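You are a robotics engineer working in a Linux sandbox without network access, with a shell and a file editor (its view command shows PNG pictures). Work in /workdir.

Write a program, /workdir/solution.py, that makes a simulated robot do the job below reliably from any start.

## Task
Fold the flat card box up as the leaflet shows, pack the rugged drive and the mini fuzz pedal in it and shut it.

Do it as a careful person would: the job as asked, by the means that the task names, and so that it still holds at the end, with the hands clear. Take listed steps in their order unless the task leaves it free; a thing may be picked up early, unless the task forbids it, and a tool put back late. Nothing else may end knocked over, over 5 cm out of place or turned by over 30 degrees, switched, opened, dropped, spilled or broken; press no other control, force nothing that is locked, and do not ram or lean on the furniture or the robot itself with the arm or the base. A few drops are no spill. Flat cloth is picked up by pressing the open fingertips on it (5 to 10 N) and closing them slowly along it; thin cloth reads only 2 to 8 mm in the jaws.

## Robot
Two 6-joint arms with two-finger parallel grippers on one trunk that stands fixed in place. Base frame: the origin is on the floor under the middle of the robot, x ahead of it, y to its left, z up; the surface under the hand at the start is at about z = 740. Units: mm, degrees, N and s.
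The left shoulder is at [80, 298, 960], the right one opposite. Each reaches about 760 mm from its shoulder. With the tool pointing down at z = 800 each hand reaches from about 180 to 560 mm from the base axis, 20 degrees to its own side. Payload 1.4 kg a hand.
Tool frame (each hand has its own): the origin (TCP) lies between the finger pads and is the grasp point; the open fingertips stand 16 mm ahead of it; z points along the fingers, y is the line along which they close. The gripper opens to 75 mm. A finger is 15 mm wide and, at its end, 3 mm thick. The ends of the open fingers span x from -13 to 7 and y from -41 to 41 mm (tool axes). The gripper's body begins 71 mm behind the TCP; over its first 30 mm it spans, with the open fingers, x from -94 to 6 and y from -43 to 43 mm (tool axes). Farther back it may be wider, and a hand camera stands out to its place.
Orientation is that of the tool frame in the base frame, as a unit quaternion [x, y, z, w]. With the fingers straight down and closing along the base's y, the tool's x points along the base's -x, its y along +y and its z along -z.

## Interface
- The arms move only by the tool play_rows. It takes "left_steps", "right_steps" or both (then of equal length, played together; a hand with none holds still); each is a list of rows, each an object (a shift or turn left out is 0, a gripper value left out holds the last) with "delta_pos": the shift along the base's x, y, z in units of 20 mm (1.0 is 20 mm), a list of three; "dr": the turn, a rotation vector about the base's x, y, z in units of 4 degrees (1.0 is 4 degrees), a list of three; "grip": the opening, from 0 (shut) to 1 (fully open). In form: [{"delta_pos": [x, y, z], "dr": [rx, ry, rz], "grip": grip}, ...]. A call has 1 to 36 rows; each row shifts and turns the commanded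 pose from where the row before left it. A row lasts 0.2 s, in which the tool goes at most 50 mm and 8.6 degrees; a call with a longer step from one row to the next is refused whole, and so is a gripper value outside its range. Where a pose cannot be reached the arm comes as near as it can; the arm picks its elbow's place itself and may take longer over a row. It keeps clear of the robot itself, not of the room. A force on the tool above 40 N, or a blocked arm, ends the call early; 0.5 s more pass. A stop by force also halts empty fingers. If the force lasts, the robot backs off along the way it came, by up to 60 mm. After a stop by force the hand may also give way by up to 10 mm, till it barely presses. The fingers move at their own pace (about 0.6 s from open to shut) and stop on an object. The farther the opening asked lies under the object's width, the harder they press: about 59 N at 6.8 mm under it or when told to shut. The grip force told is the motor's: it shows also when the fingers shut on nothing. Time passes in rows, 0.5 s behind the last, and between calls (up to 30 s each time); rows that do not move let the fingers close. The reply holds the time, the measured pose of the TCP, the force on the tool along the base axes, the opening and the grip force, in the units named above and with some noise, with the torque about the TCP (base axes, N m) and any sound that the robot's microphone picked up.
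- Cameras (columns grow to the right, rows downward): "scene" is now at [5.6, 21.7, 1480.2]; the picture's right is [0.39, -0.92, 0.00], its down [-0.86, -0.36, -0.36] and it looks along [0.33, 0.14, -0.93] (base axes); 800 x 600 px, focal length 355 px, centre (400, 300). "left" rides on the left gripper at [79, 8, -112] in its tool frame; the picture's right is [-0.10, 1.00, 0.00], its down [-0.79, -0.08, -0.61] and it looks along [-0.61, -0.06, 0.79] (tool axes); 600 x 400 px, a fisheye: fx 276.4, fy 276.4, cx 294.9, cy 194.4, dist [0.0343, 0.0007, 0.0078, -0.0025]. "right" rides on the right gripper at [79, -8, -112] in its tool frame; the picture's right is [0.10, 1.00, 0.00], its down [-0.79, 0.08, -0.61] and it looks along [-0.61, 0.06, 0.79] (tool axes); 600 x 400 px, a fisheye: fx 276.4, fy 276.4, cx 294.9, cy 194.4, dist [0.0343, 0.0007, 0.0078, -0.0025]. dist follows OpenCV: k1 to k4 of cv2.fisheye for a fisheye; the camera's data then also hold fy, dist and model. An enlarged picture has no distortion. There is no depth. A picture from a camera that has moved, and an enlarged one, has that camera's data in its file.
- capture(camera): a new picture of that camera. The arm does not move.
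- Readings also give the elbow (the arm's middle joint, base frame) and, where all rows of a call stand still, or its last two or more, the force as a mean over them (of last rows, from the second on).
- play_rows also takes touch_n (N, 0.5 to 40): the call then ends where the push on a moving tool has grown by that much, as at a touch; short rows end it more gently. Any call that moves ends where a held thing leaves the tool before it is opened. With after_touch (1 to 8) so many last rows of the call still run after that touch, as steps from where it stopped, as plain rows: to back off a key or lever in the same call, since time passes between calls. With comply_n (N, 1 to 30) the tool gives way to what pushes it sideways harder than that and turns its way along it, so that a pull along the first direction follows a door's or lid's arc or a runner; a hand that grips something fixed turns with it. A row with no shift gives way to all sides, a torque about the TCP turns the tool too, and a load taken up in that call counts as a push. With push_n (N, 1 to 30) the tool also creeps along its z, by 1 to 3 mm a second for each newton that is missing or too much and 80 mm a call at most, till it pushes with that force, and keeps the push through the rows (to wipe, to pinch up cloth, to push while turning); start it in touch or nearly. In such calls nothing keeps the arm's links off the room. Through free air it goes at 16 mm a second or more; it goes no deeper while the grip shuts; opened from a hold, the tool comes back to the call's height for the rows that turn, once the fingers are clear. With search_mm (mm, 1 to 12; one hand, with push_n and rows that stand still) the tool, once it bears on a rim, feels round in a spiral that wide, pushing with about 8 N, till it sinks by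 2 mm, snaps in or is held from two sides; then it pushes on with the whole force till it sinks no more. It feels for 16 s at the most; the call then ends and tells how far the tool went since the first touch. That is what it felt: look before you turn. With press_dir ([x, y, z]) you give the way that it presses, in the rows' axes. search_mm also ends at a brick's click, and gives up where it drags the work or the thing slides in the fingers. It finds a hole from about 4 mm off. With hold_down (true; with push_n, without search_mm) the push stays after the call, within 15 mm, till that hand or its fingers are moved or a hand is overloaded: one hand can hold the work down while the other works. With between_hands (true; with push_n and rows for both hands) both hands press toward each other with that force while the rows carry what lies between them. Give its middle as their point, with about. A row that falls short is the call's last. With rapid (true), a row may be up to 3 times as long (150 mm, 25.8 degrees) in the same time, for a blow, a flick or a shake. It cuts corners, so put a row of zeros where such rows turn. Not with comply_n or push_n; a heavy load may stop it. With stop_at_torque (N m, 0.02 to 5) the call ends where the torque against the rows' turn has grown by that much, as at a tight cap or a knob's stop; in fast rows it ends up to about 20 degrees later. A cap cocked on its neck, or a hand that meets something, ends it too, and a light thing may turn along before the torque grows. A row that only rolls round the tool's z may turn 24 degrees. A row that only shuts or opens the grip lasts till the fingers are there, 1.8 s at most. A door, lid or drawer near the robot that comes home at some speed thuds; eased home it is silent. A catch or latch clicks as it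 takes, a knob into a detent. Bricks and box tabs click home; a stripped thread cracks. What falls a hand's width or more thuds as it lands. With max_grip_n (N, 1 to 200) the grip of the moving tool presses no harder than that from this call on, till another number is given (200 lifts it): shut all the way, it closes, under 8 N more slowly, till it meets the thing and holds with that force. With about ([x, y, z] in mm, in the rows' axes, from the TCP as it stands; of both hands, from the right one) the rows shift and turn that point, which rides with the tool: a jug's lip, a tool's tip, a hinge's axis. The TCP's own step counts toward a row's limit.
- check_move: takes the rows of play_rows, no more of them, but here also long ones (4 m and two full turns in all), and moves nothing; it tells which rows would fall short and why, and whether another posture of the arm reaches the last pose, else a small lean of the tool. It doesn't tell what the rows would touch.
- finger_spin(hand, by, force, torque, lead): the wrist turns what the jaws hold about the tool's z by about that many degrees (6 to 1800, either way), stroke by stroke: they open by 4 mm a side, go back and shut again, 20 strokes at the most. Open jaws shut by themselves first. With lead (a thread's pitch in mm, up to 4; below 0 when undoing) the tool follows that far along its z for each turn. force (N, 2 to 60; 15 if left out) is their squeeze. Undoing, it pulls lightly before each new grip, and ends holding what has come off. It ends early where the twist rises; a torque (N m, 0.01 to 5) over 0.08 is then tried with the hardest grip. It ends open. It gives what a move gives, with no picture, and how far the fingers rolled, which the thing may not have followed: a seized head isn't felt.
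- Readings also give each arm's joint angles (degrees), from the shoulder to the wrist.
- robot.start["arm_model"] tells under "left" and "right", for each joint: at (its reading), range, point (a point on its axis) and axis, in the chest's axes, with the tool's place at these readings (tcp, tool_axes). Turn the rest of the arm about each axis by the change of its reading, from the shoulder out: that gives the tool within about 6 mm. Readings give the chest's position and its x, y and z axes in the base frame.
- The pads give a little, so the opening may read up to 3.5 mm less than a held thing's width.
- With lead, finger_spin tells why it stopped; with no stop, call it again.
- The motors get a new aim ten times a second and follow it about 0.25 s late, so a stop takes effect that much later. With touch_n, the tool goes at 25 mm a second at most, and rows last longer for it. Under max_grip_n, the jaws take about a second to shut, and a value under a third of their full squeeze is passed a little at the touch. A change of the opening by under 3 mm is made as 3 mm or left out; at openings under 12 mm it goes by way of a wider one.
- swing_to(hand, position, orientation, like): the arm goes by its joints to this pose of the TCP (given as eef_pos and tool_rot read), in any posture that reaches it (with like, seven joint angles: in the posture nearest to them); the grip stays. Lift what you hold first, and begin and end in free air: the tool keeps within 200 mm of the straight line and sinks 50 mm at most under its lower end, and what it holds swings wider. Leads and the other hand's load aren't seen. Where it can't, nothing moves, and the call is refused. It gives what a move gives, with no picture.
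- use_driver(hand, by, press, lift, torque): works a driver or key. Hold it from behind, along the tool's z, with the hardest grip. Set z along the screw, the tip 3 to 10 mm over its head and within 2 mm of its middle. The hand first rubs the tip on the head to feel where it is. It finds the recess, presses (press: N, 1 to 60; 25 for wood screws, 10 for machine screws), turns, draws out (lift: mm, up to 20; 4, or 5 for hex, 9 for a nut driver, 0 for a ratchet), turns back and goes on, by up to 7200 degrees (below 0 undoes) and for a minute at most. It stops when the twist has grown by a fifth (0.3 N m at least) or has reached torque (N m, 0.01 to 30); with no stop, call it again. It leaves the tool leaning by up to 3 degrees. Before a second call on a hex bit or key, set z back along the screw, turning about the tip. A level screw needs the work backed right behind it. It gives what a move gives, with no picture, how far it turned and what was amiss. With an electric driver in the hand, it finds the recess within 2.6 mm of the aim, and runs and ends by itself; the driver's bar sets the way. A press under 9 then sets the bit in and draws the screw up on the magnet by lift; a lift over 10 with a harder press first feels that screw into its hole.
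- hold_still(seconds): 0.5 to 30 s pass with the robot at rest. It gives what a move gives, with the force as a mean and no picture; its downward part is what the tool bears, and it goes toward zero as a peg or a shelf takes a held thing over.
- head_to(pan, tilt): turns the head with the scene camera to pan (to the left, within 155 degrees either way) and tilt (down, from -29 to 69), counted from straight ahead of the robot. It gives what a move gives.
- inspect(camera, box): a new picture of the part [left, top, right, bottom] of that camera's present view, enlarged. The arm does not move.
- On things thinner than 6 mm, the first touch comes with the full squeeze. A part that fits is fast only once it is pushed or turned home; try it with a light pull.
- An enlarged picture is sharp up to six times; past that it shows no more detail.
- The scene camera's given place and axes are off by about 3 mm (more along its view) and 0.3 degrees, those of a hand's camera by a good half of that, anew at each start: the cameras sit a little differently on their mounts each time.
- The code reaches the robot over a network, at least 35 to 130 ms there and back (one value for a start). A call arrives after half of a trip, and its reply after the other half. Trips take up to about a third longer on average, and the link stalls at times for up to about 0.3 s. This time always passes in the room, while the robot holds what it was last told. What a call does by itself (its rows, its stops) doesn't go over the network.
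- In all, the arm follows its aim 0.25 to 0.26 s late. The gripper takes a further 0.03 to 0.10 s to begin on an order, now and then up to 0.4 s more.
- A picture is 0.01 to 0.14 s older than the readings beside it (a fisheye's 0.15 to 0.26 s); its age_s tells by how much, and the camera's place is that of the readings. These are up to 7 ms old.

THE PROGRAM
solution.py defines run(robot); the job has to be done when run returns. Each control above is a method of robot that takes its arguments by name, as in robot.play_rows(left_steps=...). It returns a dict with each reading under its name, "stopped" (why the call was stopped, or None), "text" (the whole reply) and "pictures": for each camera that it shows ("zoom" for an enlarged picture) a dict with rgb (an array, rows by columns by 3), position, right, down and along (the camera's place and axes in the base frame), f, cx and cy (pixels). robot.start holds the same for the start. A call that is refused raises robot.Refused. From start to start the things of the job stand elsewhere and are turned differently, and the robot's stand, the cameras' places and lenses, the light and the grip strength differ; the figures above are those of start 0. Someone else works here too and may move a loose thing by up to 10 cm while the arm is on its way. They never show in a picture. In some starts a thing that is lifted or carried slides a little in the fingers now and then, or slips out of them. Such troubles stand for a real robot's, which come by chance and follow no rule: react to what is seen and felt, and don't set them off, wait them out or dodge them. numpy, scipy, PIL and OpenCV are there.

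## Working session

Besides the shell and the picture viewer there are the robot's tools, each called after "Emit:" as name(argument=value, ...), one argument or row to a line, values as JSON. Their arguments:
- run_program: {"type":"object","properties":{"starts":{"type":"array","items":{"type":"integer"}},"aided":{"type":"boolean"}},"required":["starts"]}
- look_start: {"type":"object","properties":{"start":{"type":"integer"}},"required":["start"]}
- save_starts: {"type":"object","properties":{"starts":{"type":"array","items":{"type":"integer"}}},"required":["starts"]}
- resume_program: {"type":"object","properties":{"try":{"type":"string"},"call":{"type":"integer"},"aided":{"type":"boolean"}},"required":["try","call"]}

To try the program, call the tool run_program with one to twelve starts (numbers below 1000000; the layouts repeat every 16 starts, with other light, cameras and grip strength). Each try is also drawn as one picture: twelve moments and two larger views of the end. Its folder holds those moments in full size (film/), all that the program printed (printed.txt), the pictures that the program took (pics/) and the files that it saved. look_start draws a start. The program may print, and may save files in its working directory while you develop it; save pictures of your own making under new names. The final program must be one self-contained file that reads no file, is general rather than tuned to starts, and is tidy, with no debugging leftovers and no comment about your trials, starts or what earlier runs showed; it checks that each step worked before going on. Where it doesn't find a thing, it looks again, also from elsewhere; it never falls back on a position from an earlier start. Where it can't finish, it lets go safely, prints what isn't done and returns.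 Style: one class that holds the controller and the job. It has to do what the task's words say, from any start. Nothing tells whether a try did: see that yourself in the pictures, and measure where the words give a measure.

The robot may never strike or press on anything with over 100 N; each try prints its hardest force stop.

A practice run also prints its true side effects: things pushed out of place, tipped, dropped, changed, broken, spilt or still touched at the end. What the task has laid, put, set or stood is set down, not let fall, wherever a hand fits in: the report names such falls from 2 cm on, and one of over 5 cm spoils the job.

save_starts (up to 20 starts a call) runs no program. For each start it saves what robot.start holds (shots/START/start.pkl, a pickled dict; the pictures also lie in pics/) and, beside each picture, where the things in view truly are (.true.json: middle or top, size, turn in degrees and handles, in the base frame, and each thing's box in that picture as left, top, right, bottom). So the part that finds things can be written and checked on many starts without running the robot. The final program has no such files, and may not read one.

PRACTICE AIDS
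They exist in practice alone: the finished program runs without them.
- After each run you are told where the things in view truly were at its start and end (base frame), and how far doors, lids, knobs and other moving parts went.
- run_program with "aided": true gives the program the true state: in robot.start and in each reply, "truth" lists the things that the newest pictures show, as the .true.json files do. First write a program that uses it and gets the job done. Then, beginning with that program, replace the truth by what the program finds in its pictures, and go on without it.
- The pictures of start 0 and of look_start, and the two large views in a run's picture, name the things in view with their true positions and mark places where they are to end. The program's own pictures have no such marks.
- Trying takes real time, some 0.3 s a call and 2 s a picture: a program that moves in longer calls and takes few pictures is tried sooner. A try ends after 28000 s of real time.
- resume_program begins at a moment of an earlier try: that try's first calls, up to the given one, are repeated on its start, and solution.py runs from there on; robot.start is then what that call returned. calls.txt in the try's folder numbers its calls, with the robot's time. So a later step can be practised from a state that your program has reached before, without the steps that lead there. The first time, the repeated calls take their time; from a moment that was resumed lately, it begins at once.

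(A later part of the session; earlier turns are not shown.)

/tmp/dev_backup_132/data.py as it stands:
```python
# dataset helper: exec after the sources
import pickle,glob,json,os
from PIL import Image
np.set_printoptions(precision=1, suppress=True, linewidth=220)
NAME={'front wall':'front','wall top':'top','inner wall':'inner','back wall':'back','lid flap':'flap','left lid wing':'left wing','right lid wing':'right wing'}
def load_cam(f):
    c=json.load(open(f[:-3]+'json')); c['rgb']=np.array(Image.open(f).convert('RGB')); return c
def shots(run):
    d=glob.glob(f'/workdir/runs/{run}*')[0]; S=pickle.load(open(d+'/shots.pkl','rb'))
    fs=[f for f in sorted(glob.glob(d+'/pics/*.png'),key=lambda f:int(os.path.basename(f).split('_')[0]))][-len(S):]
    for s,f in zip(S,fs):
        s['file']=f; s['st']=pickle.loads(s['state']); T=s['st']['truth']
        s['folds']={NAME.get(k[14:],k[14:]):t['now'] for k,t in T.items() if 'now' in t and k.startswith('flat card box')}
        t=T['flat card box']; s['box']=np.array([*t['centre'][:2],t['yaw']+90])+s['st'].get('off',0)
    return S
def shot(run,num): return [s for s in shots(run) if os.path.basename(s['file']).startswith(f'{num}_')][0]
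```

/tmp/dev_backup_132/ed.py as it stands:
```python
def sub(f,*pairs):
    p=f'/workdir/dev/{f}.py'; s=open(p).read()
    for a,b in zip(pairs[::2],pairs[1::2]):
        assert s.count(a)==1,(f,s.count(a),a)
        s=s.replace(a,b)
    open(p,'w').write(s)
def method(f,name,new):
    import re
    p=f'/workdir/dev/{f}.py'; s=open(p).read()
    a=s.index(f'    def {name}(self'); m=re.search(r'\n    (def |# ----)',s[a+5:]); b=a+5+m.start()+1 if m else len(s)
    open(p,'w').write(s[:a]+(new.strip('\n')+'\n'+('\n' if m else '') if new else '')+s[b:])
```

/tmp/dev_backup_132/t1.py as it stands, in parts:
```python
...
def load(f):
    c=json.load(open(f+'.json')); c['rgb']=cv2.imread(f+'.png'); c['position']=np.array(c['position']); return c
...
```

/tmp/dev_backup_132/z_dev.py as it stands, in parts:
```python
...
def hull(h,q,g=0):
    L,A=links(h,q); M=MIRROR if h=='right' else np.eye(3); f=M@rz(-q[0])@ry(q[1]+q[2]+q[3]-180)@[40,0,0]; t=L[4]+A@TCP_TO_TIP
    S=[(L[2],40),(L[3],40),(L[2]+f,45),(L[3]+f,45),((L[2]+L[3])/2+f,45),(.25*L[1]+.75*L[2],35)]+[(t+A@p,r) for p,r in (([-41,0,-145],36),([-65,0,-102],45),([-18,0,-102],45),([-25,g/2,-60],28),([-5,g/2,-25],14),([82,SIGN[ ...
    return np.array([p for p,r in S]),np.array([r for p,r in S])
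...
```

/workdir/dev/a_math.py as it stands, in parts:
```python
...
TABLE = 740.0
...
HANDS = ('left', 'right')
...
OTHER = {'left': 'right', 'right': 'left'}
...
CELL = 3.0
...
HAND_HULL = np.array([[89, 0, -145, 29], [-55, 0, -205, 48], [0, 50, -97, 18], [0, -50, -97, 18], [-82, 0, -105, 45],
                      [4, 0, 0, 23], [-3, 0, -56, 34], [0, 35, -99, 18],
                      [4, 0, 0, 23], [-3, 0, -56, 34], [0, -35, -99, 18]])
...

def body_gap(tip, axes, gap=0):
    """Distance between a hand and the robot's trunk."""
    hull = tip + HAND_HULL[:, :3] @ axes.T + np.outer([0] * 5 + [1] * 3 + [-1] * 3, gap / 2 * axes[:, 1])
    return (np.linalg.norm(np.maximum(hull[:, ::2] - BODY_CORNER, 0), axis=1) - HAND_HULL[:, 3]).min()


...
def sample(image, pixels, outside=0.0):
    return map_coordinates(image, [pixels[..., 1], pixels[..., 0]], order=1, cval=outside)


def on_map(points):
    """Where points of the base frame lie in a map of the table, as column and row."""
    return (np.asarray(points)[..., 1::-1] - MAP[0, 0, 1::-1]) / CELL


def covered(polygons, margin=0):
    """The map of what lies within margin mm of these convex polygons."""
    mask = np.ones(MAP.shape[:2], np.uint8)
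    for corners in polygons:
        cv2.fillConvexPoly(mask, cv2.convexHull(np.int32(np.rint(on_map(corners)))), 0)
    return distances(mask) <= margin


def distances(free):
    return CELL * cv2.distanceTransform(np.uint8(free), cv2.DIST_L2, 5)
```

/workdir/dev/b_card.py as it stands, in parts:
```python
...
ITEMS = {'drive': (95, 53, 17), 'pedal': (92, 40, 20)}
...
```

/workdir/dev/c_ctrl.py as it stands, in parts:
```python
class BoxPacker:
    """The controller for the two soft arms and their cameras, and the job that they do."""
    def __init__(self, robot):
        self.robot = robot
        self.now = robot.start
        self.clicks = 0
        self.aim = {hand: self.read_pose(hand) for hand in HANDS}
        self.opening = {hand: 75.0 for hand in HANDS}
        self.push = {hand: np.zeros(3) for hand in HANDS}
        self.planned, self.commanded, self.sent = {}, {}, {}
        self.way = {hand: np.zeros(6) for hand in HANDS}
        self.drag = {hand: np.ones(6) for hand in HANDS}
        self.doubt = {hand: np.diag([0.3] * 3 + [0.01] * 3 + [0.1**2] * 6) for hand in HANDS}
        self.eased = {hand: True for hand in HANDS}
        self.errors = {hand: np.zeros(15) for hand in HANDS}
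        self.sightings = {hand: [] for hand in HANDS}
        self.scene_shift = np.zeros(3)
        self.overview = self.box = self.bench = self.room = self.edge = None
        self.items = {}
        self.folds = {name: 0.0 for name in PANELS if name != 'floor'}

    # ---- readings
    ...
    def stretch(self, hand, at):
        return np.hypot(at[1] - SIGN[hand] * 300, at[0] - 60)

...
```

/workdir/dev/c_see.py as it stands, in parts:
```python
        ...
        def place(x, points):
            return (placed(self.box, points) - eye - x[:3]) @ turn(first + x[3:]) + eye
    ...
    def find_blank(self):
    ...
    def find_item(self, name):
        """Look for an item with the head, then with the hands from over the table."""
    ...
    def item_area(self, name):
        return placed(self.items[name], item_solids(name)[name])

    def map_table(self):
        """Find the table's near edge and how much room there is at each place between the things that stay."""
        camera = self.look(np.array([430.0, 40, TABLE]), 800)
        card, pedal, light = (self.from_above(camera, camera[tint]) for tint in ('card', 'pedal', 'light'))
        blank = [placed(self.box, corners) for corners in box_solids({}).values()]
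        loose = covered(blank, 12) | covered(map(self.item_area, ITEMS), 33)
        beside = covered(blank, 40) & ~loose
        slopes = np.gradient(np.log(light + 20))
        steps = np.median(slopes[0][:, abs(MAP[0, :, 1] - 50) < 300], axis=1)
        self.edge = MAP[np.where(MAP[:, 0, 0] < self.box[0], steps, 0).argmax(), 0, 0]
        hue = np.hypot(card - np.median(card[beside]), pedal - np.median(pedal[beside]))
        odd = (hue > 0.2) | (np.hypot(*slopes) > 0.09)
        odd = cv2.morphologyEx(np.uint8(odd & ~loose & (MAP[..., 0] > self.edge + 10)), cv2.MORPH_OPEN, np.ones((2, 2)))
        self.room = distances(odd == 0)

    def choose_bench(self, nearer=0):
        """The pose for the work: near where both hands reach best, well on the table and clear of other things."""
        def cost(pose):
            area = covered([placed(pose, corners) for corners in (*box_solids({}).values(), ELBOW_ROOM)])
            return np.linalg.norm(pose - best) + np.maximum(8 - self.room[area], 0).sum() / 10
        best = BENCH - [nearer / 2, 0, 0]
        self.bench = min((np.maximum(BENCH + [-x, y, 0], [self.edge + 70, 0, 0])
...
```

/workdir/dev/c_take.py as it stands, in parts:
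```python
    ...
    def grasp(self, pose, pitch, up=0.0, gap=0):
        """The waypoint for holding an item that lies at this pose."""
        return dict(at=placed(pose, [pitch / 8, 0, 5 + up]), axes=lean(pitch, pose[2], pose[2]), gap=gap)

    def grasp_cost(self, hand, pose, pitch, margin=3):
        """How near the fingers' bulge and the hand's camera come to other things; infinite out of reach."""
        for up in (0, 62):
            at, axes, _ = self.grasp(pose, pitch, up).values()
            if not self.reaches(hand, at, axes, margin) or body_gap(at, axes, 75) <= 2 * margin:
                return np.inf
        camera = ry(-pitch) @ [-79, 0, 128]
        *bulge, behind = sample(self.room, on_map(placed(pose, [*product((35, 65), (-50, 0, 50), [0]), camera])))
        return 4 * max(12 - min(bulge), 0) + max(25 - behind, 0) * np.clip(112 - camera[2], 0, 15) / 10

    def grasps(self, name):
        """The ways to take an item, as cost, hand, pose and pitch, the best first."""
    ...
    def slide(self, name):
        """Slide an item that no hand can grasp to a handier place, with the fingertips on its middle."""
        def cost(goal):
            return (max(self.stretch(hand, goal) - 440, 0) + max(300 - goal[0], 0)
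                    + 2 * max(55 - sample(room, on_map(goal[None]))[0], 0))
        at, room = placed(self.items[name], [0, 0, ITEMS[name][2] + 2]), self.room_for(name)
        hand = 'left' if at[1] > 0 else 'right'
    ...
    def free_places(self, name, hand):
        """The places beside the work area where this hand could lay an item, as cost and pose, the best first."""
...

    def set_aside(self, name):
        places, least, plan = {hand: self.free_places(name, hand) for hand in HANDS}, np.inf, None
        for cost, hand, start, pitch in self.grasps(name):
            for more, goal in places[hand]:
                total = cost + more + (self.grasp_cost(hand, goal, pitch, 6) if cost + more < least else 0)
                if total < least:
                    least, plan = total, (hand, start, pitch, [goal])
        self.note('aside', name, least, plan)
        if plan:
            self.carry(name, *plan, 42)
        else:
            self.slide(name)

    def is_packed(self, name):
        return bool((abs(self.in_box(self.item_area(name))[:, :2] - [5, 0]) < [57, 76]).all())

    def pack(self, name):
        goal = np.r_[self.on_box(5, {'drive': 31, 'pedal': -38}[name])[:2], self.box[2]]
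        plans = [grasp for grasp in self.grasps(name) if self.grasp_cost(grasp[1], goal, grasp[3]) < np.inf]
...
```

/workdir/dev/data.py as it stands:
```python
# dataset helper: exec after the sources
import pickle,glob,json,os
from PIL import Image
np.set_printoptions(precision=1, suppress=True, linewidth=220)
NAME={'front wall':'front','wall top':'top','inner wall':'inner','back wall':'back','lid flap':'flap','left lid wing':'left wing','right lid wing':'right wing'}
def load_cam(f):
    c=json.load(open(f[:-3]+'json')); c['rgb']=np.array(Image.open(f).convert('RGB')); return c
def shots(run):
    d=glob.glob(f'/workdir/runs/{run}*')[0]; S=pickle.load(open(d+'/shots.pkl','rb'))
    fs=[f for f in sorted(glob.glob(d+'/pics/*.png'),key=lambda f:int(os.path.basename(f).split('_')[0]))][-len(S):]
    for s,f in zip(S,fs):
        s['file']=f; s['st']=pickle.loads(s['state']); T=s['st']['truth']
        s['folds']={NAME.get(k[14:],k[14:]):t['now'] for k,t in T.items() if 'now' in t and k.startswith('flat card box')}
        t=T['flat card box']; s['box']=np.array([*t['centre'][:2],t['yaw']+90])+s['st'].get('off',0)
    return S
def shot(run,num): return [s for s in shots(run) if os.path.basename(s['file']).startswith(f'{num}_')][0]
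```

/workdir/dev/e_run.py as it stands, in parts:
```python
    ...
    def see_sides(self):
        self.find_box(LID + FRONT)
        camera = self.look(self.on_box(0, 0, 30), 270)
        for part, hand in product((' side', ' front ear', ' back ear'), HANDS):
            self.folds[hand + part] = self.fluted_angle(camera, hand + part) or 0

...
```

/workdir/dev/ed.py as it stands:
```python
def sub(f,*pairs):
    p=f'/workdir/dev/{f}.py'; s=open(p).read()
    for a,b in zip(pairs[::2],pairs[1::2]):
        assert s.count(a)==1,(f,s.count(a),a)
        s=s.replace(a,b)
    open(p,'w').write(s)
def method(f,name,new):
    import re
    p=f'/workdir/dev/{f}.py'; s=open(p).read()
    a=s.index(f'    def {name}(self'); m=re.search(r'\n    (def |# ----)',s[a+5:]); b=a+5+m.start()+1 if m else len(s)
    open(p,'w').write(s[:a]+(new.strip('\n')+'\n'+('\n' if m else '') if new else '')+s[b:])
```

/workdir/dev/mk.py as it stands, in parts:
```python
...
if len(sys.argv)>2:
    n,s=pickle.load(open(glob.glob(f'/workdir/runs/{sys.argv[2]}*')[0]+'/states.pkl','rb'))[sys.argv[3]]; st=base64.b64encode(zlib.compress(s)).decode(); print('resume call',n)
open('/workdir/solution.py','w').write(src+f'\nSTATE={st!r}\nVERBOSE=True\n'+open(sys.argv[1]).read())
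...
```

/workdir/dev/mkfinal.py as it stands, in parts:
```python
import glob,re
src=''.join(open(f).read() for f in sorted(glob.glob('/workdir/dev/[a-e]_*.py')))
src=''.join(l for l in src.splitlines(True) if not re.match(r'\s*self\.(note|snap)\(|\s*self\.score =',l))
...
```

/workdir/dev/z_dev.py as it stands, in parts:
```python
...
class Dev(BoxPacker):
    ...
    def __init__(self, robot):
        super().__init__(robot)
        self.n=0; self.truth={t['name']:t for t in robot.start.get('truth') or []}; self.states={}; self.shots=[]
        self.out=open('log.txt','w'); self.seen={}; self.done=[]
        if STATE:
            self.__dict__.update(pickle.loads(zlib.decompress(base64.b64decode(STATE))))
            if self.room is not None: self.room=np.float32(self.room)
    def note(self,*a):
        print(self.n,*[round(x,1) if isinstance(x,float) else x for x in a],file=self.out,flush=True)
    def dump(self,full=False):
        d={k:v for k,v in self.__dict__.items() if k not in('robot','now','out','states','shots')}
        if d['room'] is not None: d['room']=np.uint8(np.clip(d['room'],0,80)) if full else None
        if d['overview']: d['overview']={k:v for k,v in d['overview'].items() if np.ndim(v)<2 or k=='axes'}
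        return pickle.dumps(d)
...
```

View /workdir/pics/m.png

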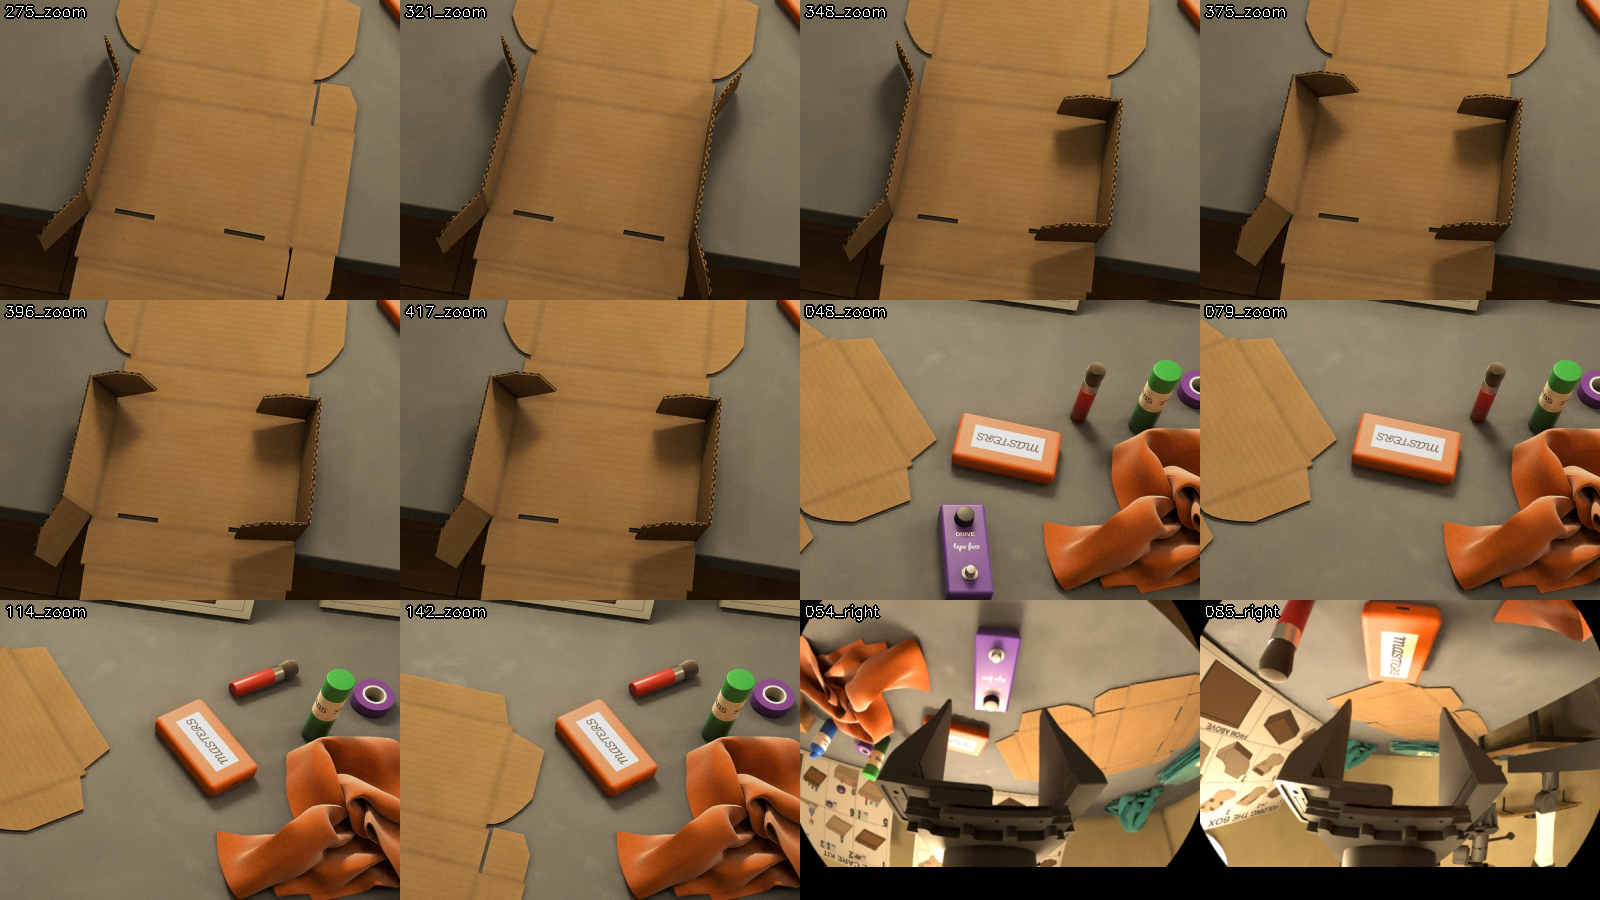

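```bash
cd /workdir; sed -n 72,100p runs/133_start1002/calls.txt | tr '\n' ';'; echo; for r in $(ls -d runs/1[0-9][0-9]_start{10,26,42,58} 2>/dev/null); do echo $r; grep -E " aside | slide | pack (drive|pedal)" $r/log.txt | grep -v mv | sed -E 's/array|np.float64| +/ /g' | cut -c1-170; done; python3 - <<'EOF'
from PIL import Image
im=Image.open('/workdir/runs/133_start1002/film/02_108s.png'); print(im.size)
w,h=im.size; im.crop((int(w*.48),int(h*.25),int(w*.78),int(h*.55))).resize((800,600),Image.LANCZOS).save('/workdir/pics/m.png')
EOF
```

```text
72 105.4 s play_rows;73 106.7 s play_rows;74 107.8 s play_rows;75 109.1 s play_rows;76 110.7 s play_rows;77 112.7 s play_rows;78 115.5 s play_rows;79 116.6 s play_rows;80 117.8 s play_rows;81 119.0 s play_rows;82 120.3 s play_rows;83 121.9 s play_rows;84 123.1 s play_rows;85 124.3 s play_rows;86 125.5 s play_rows;87 128.4 s play_rows;88 130.0 s play_rows;89 131.2 s play_rows;90 132.6 s play_rows;91 136.2 s play_rows;92 136.3 s capture;93 137.2 s inspect;94 137.5 s capture;95 138.2 s inspect;96 138.8 s capture;97 139.5 s inspect;98 145.1 s play_rows;99 146.7 s play_rows;100 147.7 s play_rows;
runs/104_start10
37 aside pedal 8.7 right [473. -57.1 10.3] 12 [ 378. -204. 16.8]
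57 CHECK moving the pedal aside True box [506.2 243.6 -55.8] err [-0.8 4.6 0.2] t0
57 aside drive 134.4 right [593.9 -84.3 84.8] 40 [ 426. -264. -54.4]
65 CHECK moving the drive aside False box [506.2 243.6 -55.8] err [-0.8 4.6 0.2] t0
65 aside drive 134.4 right [593.9 -84.3 84.8] 40 [ 426. -264. -54.4]
runs/106_start10
37 aside pedal 10.0 right [473. -57. 10.3] 12 [ 387. -237. 10.9]
57 CHECK moving the pedal aside True box [506.3 243.6 -55.8] err [-0.7 4.6 0.2] t0
65 CHECK moving the drive aside False box [506.3 243.7 -55.8] err [-0.7 4.7 0.2] t0
65 aside drive 68.3 right [522.4 -54.8 85.5] 24 [ 603. -111. 39.2]
91 CHECK moving the drive aside True box [506.3 243.6 -55.8] err [-0.7 4.6 0.2] t0
runs/108_start10
runs/119_start26
43 aside pedal 8.8 ('right',  ([476.8, -57.8, 10.3]), 12, [ ([ 387. , -210. , 15.4])])
69 aside drive inf None
69 slide [597.5 -84.7 759. ] [529.9 -66.6 759. ] 84.7
80 aside drive 152.6 ('left',  ([525.7, -66.5, 265.5]), 36, [ ([648. , 411. , -9.3])])
runs/122_start26
runs/124_start26
runs/125_start26
runs/126_start42
43 aside pedal 8.7 ('right',  ([476.2, -61.7, 10.2]), 12, [ ([ 387. , -210. , 15.4])])
65 aside drive inf None
65 slide [597.1 -87.5 759. ] [529.5 -69.4 759. ] 83.1
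78 aside drive 144.2 ('left',  ([526.1, -67.4, 265.5]), 36, [ ([378. , 429. , -17.9])])
runs/128_start58
43 aside pedal 13.6 ('right',  ([473. , -63.2, 10. ]), 12, [ ([ 378. , -228. , 52.8])])
68 aside drive inf None
68 slide [593.8 -89.5 759. ] [526.2 -71.4 759. ] 79.2
79 aside drive 152.3 ('left',  ([520.7, -72.1, 265.1]), 36, [ ([648. , 411. , 10.7])])
540 pack drive 16.0 left [651.1 405.4 10.6] 28
563 pack pedal 3.1 right [ 379.3 -225.8 52.7] 12
(640, 400)
```

View /workdir/pics/m.png

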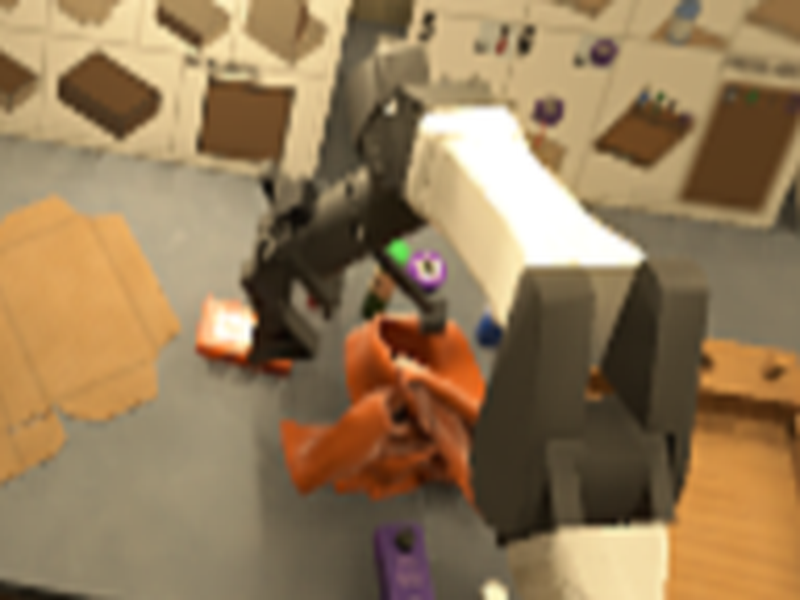

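```bash
cd /workdir; cat > /tmp/t42.py <<'EOF'
import glob,pickle,numpy as np,cv2
G={}; exec(''.join(open(f).read() for f in sorted(glob.glob('/workdir/dev/[a-e]_*.py'))),G); globals().update(G)
tiles=[]
for r in sorted(glob.glob('/workdir/runs/12[68]_*'))[:16]:
    b=BoxPacker.__new__(BoxPacker); b.__dict__.update(pickle.loads(pickle.load(open(r+'/states.pkl','rb'))['prepare'][1]))
    odd=b.room==0
    solid=distances(distances(~odd)<=7)>7
    broad=distances(distances(solid)<=19)<=27
    n,lab,stats,_=cv2.connectedComponentsWithStats(np.uint8(solid&~broad))
    posts=(lab>0)&(stats[lab,4]*CELL**2>450)
    im=np.zeros(odd.shape+(3,),np.uint8); im[odd]=110; im[solid&~broad]=(0,200,200); im[posts]=(0,0,255)
    for nme in ITEMS: im[covered([b.item_area(nme)])]=(255,120,0)
    im=im[30:,:200][::-1,::-1].copy(); cv2.putText(im,str(int(r.split('start')[1])%16),(3,218),0,.5,(255,255,255)); im[:,-1]=255; im[-1]=255; tiles.append(im)
cv2.imwrite('/workdir/pics/m.png',np.vstack([np.hstack(tiles[i:i+8]) for i in (0,8)]))
EOF
python3 /tmp/t42.py
```

```text
(no output)
```

View /workdir/pics/m.png

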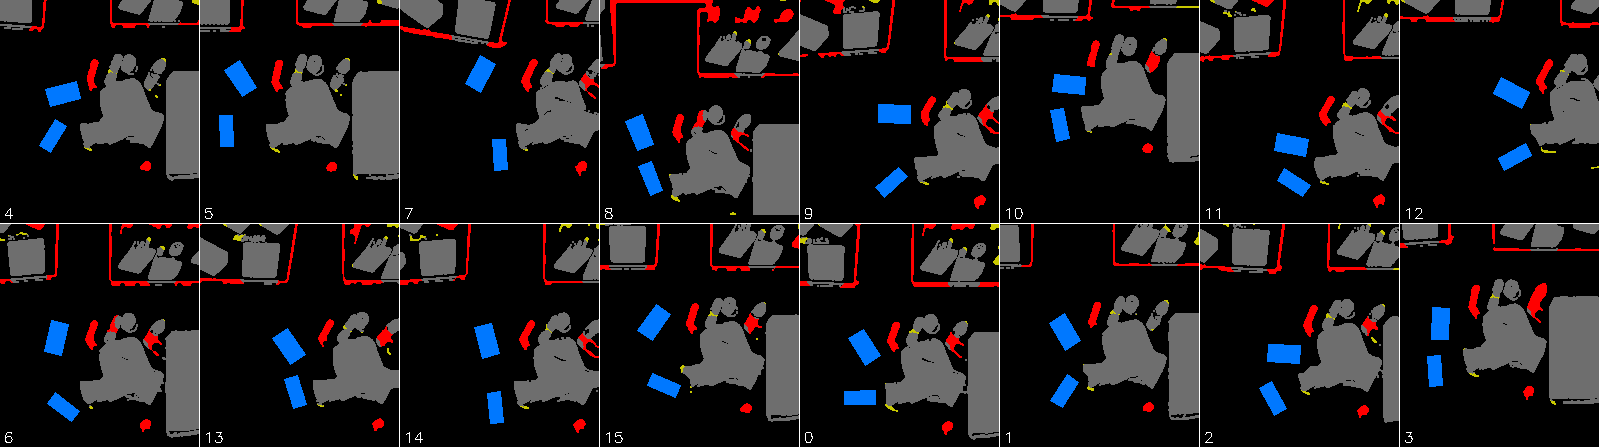

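```bash
cd /workdir; cat > /tmp/t43.py <<'EOF'
import glob,pickle,numpy as np,cv2,re
G={}; exec(''.join(open(f).read() for f in sorted(glob.glob('/workdir/dev/[a-e]_*.py'))),G); globals().update(G)
CAD={0:(364,-500),1:(414,-500),2:(414,-550),3:(464,-450),4:(464,-500),5:(464,-450),6:(364,-500),7:(464,-600),8:(314,-450),9:(364,-600),10:(514,-500),11:(364,-600),12:(464,-650),13:(364,-600),14:(364,-600),15:(414,-500)}
def clr(b,P,pose,pitch,brush):
    g=b.grasp(np.array(pose),pitch); hull=g['at']+HAND_HULL[:,:3]@g['axes'].T+np.outer([0]*5+[1]*3+[-1]*3,37.5*g['axes'][:,1])
    r2=HAND_HULL[:,3]**2-np.maximum(hull[:,2]-TABLE-80,0)**2; ok=r2>0; r=np.sqrt(r2[ok])
    return int((sample(P,on_map(hull[ok]),99)-r).min()), int((np.linalg.norm(hull[ok,:2]-brush,axis=1)-8-r).min())
for r in sorted(glob.glob('/workdir/runs/12[68]_*')):
    b=BoxPacker.__new__(BoxPacker); b.__dict__.update(pickle.loads(pickle.load(open(r+'/states.pkl','rb'))['prepare'][1]))
    odd=b.room==0
    solid=distances(distances(~odd)<=7)>7
    broad=distances(distances(solid)<=19)<=27
    n,lab,stats,_=cv2.connectedComponentsWithStats(np.uint8(solid&~broad))
    P=distances(~((lab>0)&(stats[lab,4]*CELL**2>450)))
    L=int(r.split('start')[1])%16; brush=np.array(CAD[L])+(136,345); out=[]
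    for l in open(r+'/log.txt'):
        v=[float(x) for x in re.findall(r'-?\d+\.?\d*',l)]
        if re.match(r'\d+ aside',l) and len(v)==9: out.append(('A'+l.split()[2][0],int(v[5]),clr(b,P,v[2:5],v[5],brush),clr(b,P,v[6:9],v[5],brush)))
        if re.match(r'\d+ pack ',l): out.append(('P'+l.split()[2][0],int(v[5]),clr(b,P,v[2:5],v[5],brush)))
    print(L,[o for o in out if min(min(x) for x in o[2:])<25])
    if L==10: print('   1002',clr(b,P,(594,-88,85),40,brush),clr(b,P,(611,-111,39),40,brush))
EOF
python3 /tmp/t43.py
```

```text
4 [('Ap', 12, (133, 147), (-3, 209)), ('Ad', 24, (77, 84), (20, 529)), ('Pd', 12, (19, 533)), ('Pp', 12, (0, 207))]
5 [('Ap', 12, (133, 141), (7, 206)), ('Pd', 28, (22, 471)), ('Pp', 12, (4, 209))]
7 []
8 [('Ap', 12, (76, 90), (-8, 457)), ('Ad', 12, (27, 25), (4, 489)), ('Pd', 12, (6, 485)), ('Pp', 12, (-6, 455))]
9 []
10 [('Ad', 36, (92, 89), (-18, 585))]
   1002 (-17, -14) (-4, -9)
11 [('Ad', 8, (51, 58), (4, 13)), ('Pd', 12, (7, 15))]
12 [('Pd', 12, (16, 22))]
6 [('Ad', 20, (21, 29), (95, 422))]
13 [('Pd', 12, (20, 28))]
14 []
15 []
0 [('Ad', 24, (-9, -5), (-9, 28)), ('Pd', 24, (-9, 28))]
1 [('Ap', 8, (163, 165), (3, 179)), ('Ad', 28, (0, 0), (-16, -2)), ('Pd', 28, (-13, 0)), ('Pp', 8, (2, 179))]
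2 [('Ad', 8, (30, 41), (-17, -3)), ('Pd', 16, (-17, -1))]
3 [('Ap', 12, (145, 165), (7, 204)), ('Ad', 28, (41, 50), (10, 446)), ('Pd', 12, (17, 461)), ('Pp', 12, (5, 206))]
10 [('Ap', 12, (140, 143), (19, 224)), ('Pp', 12, (21, 222))]
   1002 (-17, -14) (-7, -9)
```

```bash
cd /workdir; cat /tmp/t25.py | head -30; cat > /tmp/t44.py <<'EOF'
import glob,pickle,numpy as np,cv2,re,json,sys
from PIL import Image
G={}; exec(''.join(open(f).read() for f in sorted(glob.glob('/workdir/dev/[a-e]_*.py'))),G); globals().update(G)
np.set_printoptions(precision=1,suppress=True)
b=BoxPacker.__new__(BoxPacker); b.note=lambda *a:print('   ',*a) if a[0]=='flute' and 0 else 0
def pic(r,n):
    p=f'/workdir/runs/{r}/pics/{n}'; j=json.load(open(p+'.json')); j['rgb']=np.array(Image.open(p+'.png').convert('RGB')); return j
j=pic('133_start1002','004_zoom'); print({k:v for k,v in j.items() if k!='rgb'})
EOF
python3 /tmp/t44.py
```

```text
import glob,json,pickle,sys
exec(''.join(open(f).read() for f in sorted(glob.glob('/workdir/dev/[a-e]_*.py'))))
exec(open('/workdir/dev/data.py').read())
BoxPacker.note=lambda s,*a: print(*a)
class R: start=pickle.load(open('/workdir/shots/24/start.pkl','rb'))
b=BoxPacker(R)
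def pic(f): return b.picture({'pictures':{'x':load_cam(f)}},'x')
def scoremap(camera,tint,solids,names,pose,sweep=90):
    slopes = np.array(np.gradient(b.from_above(camera, camera[tint])))
    slopes /= np.linalg.norm(slopes, axis=0) + 0.03
    out=[]
    hs=pose[2] + np.arange(-sweep, sweep + 1, 3)
    for heading in hs:
        eye = unplaced([*pose[:2], heading], camera['position'])
        points, ways = silhouette(solids, names, eye)
        flat = cast(points, eye)
        normals = outward(cast(points + ways, eye) - flat)
        cells = np.rint(rz(heading)[:2, :2] @ flat.T / CELL).astype(int)
        half, scores = abs(cells).max(), 0
        for slope, parts in zip(slopes, rz(heading)[:2, :2] @ normals.T):
            kernel = np.zeros((2 * half + 1,) * 2, np.float32)
            np.add.at(kernel, tuple(cells + half), -parts / len(parts))
            scores += cv2.filter2D(slope, -1, kernel)
        out.append(scores)
    out=np.array(out); return out.max(0),hs[out.argmax(0)]
def peaks(S,H,n=5):
    S=S.copy(); o=[]
    for _ in range(n):
        i=np.unravel_index(S.argmax(),S.shape); o.append((round(float(S[i]),2),np.r_[MAP[i][:2],H[i]])); S[np.linalg.norm(MAP-MAP[i],axis=2)<45]=-9
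    return o
{'position': [17.3, 11.2, 1487.3], 'right': [0.1737, -0.9848, 0.0], 'down': [-0.8692, -0.1533, -0.47], 'along': [0.4629, 0.0817, -0.8827], 'f': 976.9, 'cx': 504.5, 'cy': 436.4, 'age_s': 0.047}
```

```bash
cd /workdir; cat > dev/replay.py <<'EOF'
# offline vision on the pictures of a final-build run
import glob,pickle,numpy as np,cv2,re,json,sys
from PIL import Image
exec(''.join(open(f).read() for f in sorted(glob.glob('/workdir/dev/[a-e]_*.py'))))
np.set_printoptions(precision=1,suppress=True,linewidth=200)
class R: start=pickle.load(open('/workdir/shots/24/start.pkl','rb'))
class Off(BoxPacker):
    quiet=False
    def note(s,*a):
        if not s.quiet: print('   ',*a)
    def at(s,run,n):
        s.files=[f for f in sorted(glob.glob(f'/workdir/runs/{run}/pics/*.png')) if int(f.split('/')[-1][:3])>=n]
    def call(s,name,**k):
        if name not in('capture','inspect'): return dict(text='')
        f=s.files.pop(0); j=json.load(open(f[:-4]+'.json')); j['rgb']=np.array(Image.open(f).convert('RGB'))
        return dict(pictures={f.split('_')[-1][:-4]:j})
b=Off(R)
def survey(run):
    b.at(run,1); b.find_blank()
    for n in ITEMS: b.find_item(n)
    b.map_table(); b.choose_bench()
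EOF
cat > /tmp/t44.py <<'EOF'
exec(open('/workdir/dev/replay.py').read())
r='133_start1002'; survey(r); print(b.bench,b.edge); b.box=b.bench.copy()
for n in (274,320,347,374,395):
    b.at(r,n); print(n); b.see_sides()
EOF
python3 /tmp/t44.py | tr -s ' ' | tr '\n' ';' | sed 's/; *\([0-9][0-9][0-9]\);/\n\1;/g; s/flute//g'
```

```text
 item drive [591.8 -88.2 84.9] 76 0.21054878548573083; item pedal [472.2 -61.6 10.2] 82 -1.5409037737116724;[403. 72. 0.] 333.0
274; box [400.6 80.8 -1.3] 0.6944444444444444;  left side 87.0 45 3;  right side -16.0 1 0;  left front ear -31.0 32 13;  right front ear 17.0 10 5;  left back ear -31.0 36 9;  right back ear -28.0 2 1
320; box [399.2 78.4 -1.4] 0.6818181818181818;  left side 89.0 39 3;  right side 86.0 53 0;  left front ear -31.0 33 11;  right front ear -24.0 35 13;  left back ear -31.0 33 8;  right back ear -23.0 33 15
347; box [404.5 79. 2.2] 0.6650485436893204;  left side 87.0 50 2;  right side 78.0 48 2;  left front ear -31.0 31 12;  right front ear 80.0 37 10;  left back ear -31.0 35 9;  right back ear 95.0 23 11
374; box [404. 78.5 2.2] 0.6372093023255814;  left side 58.0 32 7;  right side 78.0 45 2;  left front ear -33.0 27 6;  right front ear 80.0 35 9;  left back ear 96.0 21 9;  right back ear 95.0 25 11
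395; box [403.8 79.3 2.4] 0.6556603773584906;  left side 56.0 27 6;  right side 78.0 52 1;  left front ear -33.0 23 5;  right front ear 80.0 35 9;  left back ear 94.0 22 10;  right back ear 96.0 23 11;
```

```bash
cd /workdir; cat > /tmp/p5.py <<'EOF'
exec(open('dev/ed.py').read())
sub('a_math','''def body_gap(tip, axes, gap=0):
    """Distance between a hand and the robot's trunk."""
    hull = tip + HAND_HULL[:, :3] @ axes.T + np.outer([0] * 5 + [1] * 3 + [-1] * 3, gap / 2 * axes[:, 1])
''','''def hand_hull(tip, axes, gap):
    return tip + HAND_HULL[:, :3] @ axes.T + np.outer([0] * 5 + [1] * 3 + [-1] * 3, gap / 2 * axes[:, 1])


def body_gap(tip, axes, gap=0):
    """Distance between a hand and the robot's trunk."""
    hull = hand_hull(tip, axes, gap)
''')
sub('c_ctrl',"self.room = self.edge","self.room = self.berth = self.edge")
sub('c_see',"""        self.room = distances(odd == 0)
""","""        self.room = distances(odd == 0)
        # What looks long and slender may stand upright and tip easily, so the whole hand gives it a berth.
        solid = distances(self.room <= 7) > 7
        slender = solid & (distances(distances(solid) <= 19) > 27)
        _, labels, sizes, _ = cv2.connectedComponentsWithStats(np.uint8(slender))
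        upright = (sizes[:, 2:4].max(1) * CELL > 48) & (sizes[:, 4] * CELL**2 > 450)
        self.berth = distances(~(slender & upright[labels]))
""")
sub('c_take',"""        return 4 * max(12 - min(bulge), 0) + max(25 - behind, 0) * np.clip(112 - camera[2], 0, 15) / 10
""","""        hull = hand_hull(*self.grasp(pose, pitch, 0, 75).values())
        low = hull[:, 2] - HAND_HULL[:, 3] < TABLE + 80
        flank = (sample(self.berth, on_map(hull[low])) - HAND_HULL[low, 3]).min()
        return (4 * max(12 - min(bulge), 0) + 3 * max(8 - flank, 0)
                + max(25 - behind, 0) * np.clip(112 - camera[2], 0, 15) / 10)
""","How near the fingers' bulge and the hand's camera come","How near the hand's bulge, flanks and camera come")
sub('z_dev',"""            if self.room is not None: self.room=np.float32(self.room)
""","""            if self.room is not None: self.room=np.float32(self.room); self.berth=self.room*0+80 if self.berth is None else np.float32(self.berth)
""","""        if d['room'] is not None: d['room']=np.uint8(np.clip(d['room'],0,80)) if full else None
""","""        for k in 'room','berth':
            if d[k] is not None: d[k]=np.uint8(np.clip(d[k],0,80)) if full else None
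""")
EOF
python3 /tmp/p5.py; cat > /tmp/t45.py <<'EOF'
exec(open('/workdir/dev/replay.py').read())
import time
CAD={0:(364,-500),1:(414,-500),2:(414,-550),3:(464,-450),4:(464,-500),5:(464,-450),6:(364,-500),7:(464,-600),8:(314,-450),9:(364,-600),10:(514,-500),11:(364,-600),12:(464,-650),13:(364,-600),14:(364,-600),15:(414,-500)}
def clr(pose,pitch):
    g=b.grasp(np.array(pose),pitch); hull=hand_hull(g['at'],g['axes'],75)
    r2=HAND_HULL[:,3]**2-np.maximum(hull[:,2]-TABLE-80,0)**2; ok=r2>0; r=np.sqrt(r2[ok])
    return min(99,int((np.linalg.norm(hull[ok,:2]-brush,axis=1)-8-r).min()))
def carry(name,hand,start,pitch,way,height,floor=0):
    out.append(f"{'P' if floor else 'A'}{name[0]}{hand[0]}{pitch} c{clr(start,pitch)}"+('' if floor else f" {np.int32(way[-1])} c{clr(way[-1],pitch)}")); b.items[name]=way[-1]
def note(*a):
    if a[0]=='slide': out.append(f'slide{np.int32(a[2][:2])}'); b.items[cur][:2]=a[2][:2]
b.note=note; b.carry=carry; b.clears_robot=lambda *a:True; b.travel=b.go=b.move=lambda *a,**k:0
for r in sys.argv[1:]:
    r=r.split('/')[-1]; b.items={}; b.scene_shift=np.zeros(3); survey(r); L=int(r.split('start')[1])%16; brush=np.array(CAD[L])+(136,345); out=[]
    for _ in range(6):
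        names=sorted(filter(b.in_the_way,ITEMS),key=lambda n:b.items[n][0])
        if names: cur=names[0]; b.set_aside(cur)
    b.choose_bench(20); b.box=b.bench.copy()
    for cur in ITEMS:
        for _ in range(3):
            if not b.is_packed(cur): b.pack(cur)
    print(L,' | '.join(out))
EOF
python3 /tmp/t45.py runs/133_* runs/126_start{36,37,39,42} runs/128_start{38,58,48,49,50} 2>&1 | tr -s ' '
```

```text
8 Apl12 c92 [504 438 -2] c99 | Adl4 c34 [279 420 -11] c99 | Pdl4 c99 | Ppl12 c99
9 Pdr16 c59 | Ppr8 c99
10 Apr12 c99 [ 387 -246 9] c99 | slide[524 -70] | Adr36 c38 [ 603 -120 38] c-7 | slide[ 572 -102] | Pdr20 c24 | Ppr12 c99
11 Adr12 c59 [ 504 -156 17] c19 | Pdr12 c19 | Ppr12 c99
12 Pdr12 c21 | Ppr12 c99
13 Pdr12 c29 | Ppr12 c99
14 Pdr12 c28 | Ppr12 c99
15 Apr12 c99 [ 279 -174 89] c99 | Adl28 c55 [468 393 12] c99 | Pdl12 c99 | Ppr12 c99
0 Apl12 c99 [279 393 63] c99 | Adr20 c3 [ 585 -102 0] c31 | Pdr20 c31 | Ppl12 c99
1 Apr8 c99 [ 288 -174 88] c99 | slide[454 -67] | Adl32 c62 [360 339 7] c99 | Pdl12 c99 | Ppr12 c99
Traceback (most recent call last):
 File "/tmp/t45.py", line 21, in <module>
 if not b.is_packed(cur): b.pack(cur)
 ~~~~~~^^^^^
 File "<string>", line 1091, in pack
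 File "<string>", line 1033, in slide
RuntimeError: the drive is out of reach
```

```bash
cd /workdir; python3 - <<'EOF'
exec(open('dev/ed.py').read())
sub('c_take',"""                total = cost + more + (self.grasp_cost(hand, goal, pitch, 6) if cost + more < least else 0)""",
"""                total = cost + more + (3 * self.grasp_cost(hand, goal, pitch, 6) if cost + more < least else 0)""")
s=open('/tmp/t45.py').read().replace("            if not b.is_packed(cur): b.pack(cur)","""            try:
                if not b.is_packed(cur): b.pack(cur)
            except RuntimeError as e: out.append('ERR '+str(e)); break""").replace("    if a[0]=='slide'","    if a[0]=='aside': out.append(f'{a[2]:.0f}')\n    if a[0]=='slide'")
open('/tmp/t45.py','w').write(s)
EOF
nproc; ls -d runs/133_* runs/126_* runs/128_* | xargs -P 8 -n 4 python3 /tmp/t45.py 2>&1 | tr -s ' ' | sed 's/ c99//g' | sort -n
```

```text
2
0 48 | Apl12 [279 393 63] | 235 | Adr20 c0 [ 585 -102 20] c44 | Pdr20 c44 | Ppl12
0 48 | Apl12 [279 393 63] | 308 | Adr20 c3 [ 585 -102 0] c31 | Pdr20 c31 | Ppl12
1 13 | Apr8 [ 288 -237 15] | 363 | Adr32 c0 [ 621 -102 0] c-1 | slide[ 551 -101] | slide[ 483 -120] | Pdr16 c35 | Ppr8
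1 20 | Apr8 [ 288 -174 88] | inf | slide[454 -67] | 77 | Adl32 c62 [360 339 7] | Pdl12 | Ppr12
2 12 | Apr12 [ 288 -183 67] | 45 | Adr12 c38 [ 549 -120 40] c12 | Pdr12 c12 | Ppr12
2 9 | Apr12 [ 288 -183 67] | 47 | Adr4 c42 [ 288 -291 2] | ERR the drive is out of reach | Ppr12
3 10 | Apr12 [ 333 -174 24] | 50 | Adl24 c50 [342 402 19] | Pdl12 | Ppr12
3 13 | Apr12 [ 324 -192 42] | 53 | Adl28 c45 [441 420 17] | Pdl12 | Ppr12
4 13 | Apr12 [ 333 -237 32] | inf | slide[497 -70] | 100 | Adl24 c84 [342 402 19] | Pdl12 | Ppr12
5 13 | Apr12 [ 333 -183 23] | inf | slide[553 -39] | inf | slide[486 -21] | 89 | Adl28 c75 [630 474 16] | Pdl28 | Ppr12
6 38 | Apl12 [297 384 19] | 47 | Adl24 c30 [513 348 6] | Pdl12 | Ppl12
7 Pdr36 c67 | Ppr12
8 42 | Apl12 c92 [504 438 -2] | 55 | Adl4 c34 [279 420 -11] | Pdl4 | Ppl12
8 45 | Apl12 c90 [522 411 -26] | 50 | Adl8 c26 [288 411 -14] | Pdl8 | Ppl12
9 Pdr16 c59 | Ppr8
9 Pdr16 c63 | Ppr8
10 12 | Apr12 [ 378 -237 31] | inf | slide[524 -70] | 395 | Adr40 c36 [ 603 -120 38] c-7 | slide[ 572 -102] | Pdr20 c24 | Ppr12
10 14 | Apr12 [ 378 -228 52] | inf | slide[526 -71] | 383 | Adr40 c34 [ 603 -120 38] c-7 | slide[ 572 -102] | Pdr20 c24 | Ppr12
10 9 | Apr12 [ 387 -210 15] | inf | slide[529 -71] | 331 | Adr24 c48 [ 603 -120 38] c-6 | Pdr24 c-6 | Ppr12
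11 8 | Adr12 c56 [ 504 -156 17] c19 | Pdr12 c19 | Ppr12
11 8 | Adr12 c59 [ 504 -156 17] c19 | Pdr12 c19 | Ppr12
12 Pdr12 c21 | Ppr12
12 Pdr12 c22 | Ppr12
13 Pdr12 c28 | Ppr12
13 Pdr12 c29 | Ppr12
14 Pdr12 c28 | Ppr12
14 Pdr12 c33 | Ppr12
15 15 | Apr12 [ 288 -174 88] | 53 | Adl28 c50 [477 393 12] | Pdl12 | Ppr12
15 22 | Apr12 [ 279 -174 89] | 53 | Adl28 c55 [468 393 12] | Pdl12 | Ppr12
```

```bash
cd /workdir; python3 - <<'EOF'
exec(open('dev/ed.py').read())
method('c_take','set_aside','''
    def set_aside(self, name):
        """Carry an item out of the work area; where every way is tight, first slide it to a handier place."""
        def tightness(goal):
            return 3 * max(self.grasp_cost(hand, goal, angle, 6) for angle in {pitch, max(pitch, 12)})
        places = {hand: self.free_places(name, hand) for hand in HANDS}
        least, plan = 120 + 40 * self.slides[name]**2, None
        for cost, hand, start, pitch in self.grasps(name):
            for more, goal in places[hand]:
                total = cost + more + (tightness(goal) if cost + more < least else 0)
                if total < least:
                    least, plan = total, (hand, start, pitch, [goal])
        self.note('aside', name, least, plan)
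        if plan:
            self.carry(name, *plan, 42)
        else:
            self.slide(name)
''')
sub('c_take',"""            return (max(self.stretch(hand, goal) - 440, 0) + max(300 - goal[0], 0)
                    + 2 * max(55 - sample(room, on_map(goal[None]))[0], 0))
""","""            return (max(self.stretch(hand, goal) - 440, 0) + max(self.stretch(OTHER[hand], goal) - 500, 0) / 3
                    + max(300 - goal[0], 0) + 2 * max(55 - sample(room, on_map(goal[None]))[0], 0))
        self.slides[name] += 1
""")
sub('c_ctrl',"        self.items = {}\n","        self.items = {}\n        self.slides = {name: 0 for name in ITEMS}\n")
s=open('/tmp/t45.py').read().replace("b.items={};","b.items={}; b.slides={n:0 for n in ITEMS};")
open('/tmp/t45.py','w').write(s)
EOF
cp /tmp/t45.py dev/t_plan.py; ls -d runs/133_* runs/126_* runs/128_* | xargs -P 2 -n 15 python3 /tmp/t45.py 2>&1 | tr -s ' ' | sed 's/ c99//g' | sort -n
```

```text
0 48 | Apl12 [279 393 63] | 120 | slide[413 -56] | 83 | Adl12 c53 [558 438 -24] | Pdl12 | Ppl12
0 48 | Apl12 [279 393 63] | 120 | slide[416 -53] | 83 | Adl12 c54 [567 438 -24] | Pdl12 | Ppl12
1 16 | Apr8 [ 288 -183 87] | 120 | slide[456 -76] | 76 | Adl40 c55 [360 330 5] | Pdl12 | Ppr12
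1 20 | Apr8 [ 288 -174 88] | 120 | slide[454 -67] | 77 | Adl32 c62 [360 339 7] | Pdl12 | Ppr12
2 12 | Apr12 [ 288 -183 67] | 45 | Adr12 c38 [ 549 -120 40] c12 | Pdr12 c12 | Ppr12
2 9 | Apr12 [ 288 -183 67] | 71 | Adr16 c34 [ 567 -120 39] c17 | Pdr16 c17 | Ppr12
3 10 | Apr12 [ 333 -174 24] | 50 | Adl24 c50 [342 402 19] | Pdl12 | Ppr12
3 13 | Apr12 [ 324 -192 42] | 53 | Adl28 c45 [441 420 17] | Pdl12 | Ppr12
4 13 | Apr12 [ 333 -237 32] | 120 | slide[497 -70] | 100 | Adl24 c84 [342 402 19] | Pdl12 | Ppr12
5 13 | Apr12 [ 333 -183 23] | 120 | slide[546 -22] | 160 | slide[476 -22] | 88 | Adl28 c83 [630 474 16] | Pdl28 | Ppr12
6 38 | Apl12 [297 384 19] | 47 | Adl24 c30 [513 348 6] | Pdl12 | Ppl12
7 Pdr36 c67 | Ppr12
8 42 | Apl12 c92 [504 438 -2] | 59 | Adl12 c31 [270 429 91] | Pdl12 | Ppl12
8 45 | Apl12 c90 [522 411 -26] | 56 | Adl16 c23 [279 411 46] | Pdl16 | Ppl12
9 Pdr16 c59 | Ppr8
9 Pdr16 c63 | Ppr8
10 12 | Apr12 [ 378 -237 31] | 120 | slide[524 -70] | 160 | slide[454 -70] | 145 | Adl28 [648 411 10] | Pdl28 | Ppr12
10 14 | Apr12 [ 378 -228 52] | 120 | slide[526 -71] | 160 | slide[456 -71] | 145 | Adl28 [648 411 10] | Pdl28 | Ppr12
10 9 | Apr12 [ 387 -210 15] | 120 | slide[529 -71] | 160 | slide[459 -71] | 150 | Adl32 [648 411 -9] | Pdl28 | Ppr12
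11 8 | Adr12 c56 [ 504 -156 17] c19 | Pdr12 c19 | Ppr12
11 8 | Adr12 c59 [ 504 -156 17] c19 | Pdr12 c19 | Ppr12
12 Pdr12 c21 | Ppr12
12 Pdr12 c22 | Ppr12
13 Pdr12 c28 | Ppr12
13 Pdr12 c29 | Ppr12
14 Pdr12 c28 | Ppr12
14 Pdr12 c33 | Ppr12
15 15 | Apr12 [ 288 -174 88] | 53 | Adl28 c50 [477 393 12] | Pdl12 | Ppr12
15 22 | Apr12 [ 279 -174 89] | 53 | Adl28 c55 [468 393 12] | Pdl12 | Ppr12
```

```bash
cd /workdir; cat > dev/e6.py <<'EOF'
WATCH=dict(fold_ear=((0,0,30),330))
def experiment(d):
    d.job('build_front')
EOF
NODRY=1 python3 dev/mk.py dev/e6.py
```

```text
(no output)
```

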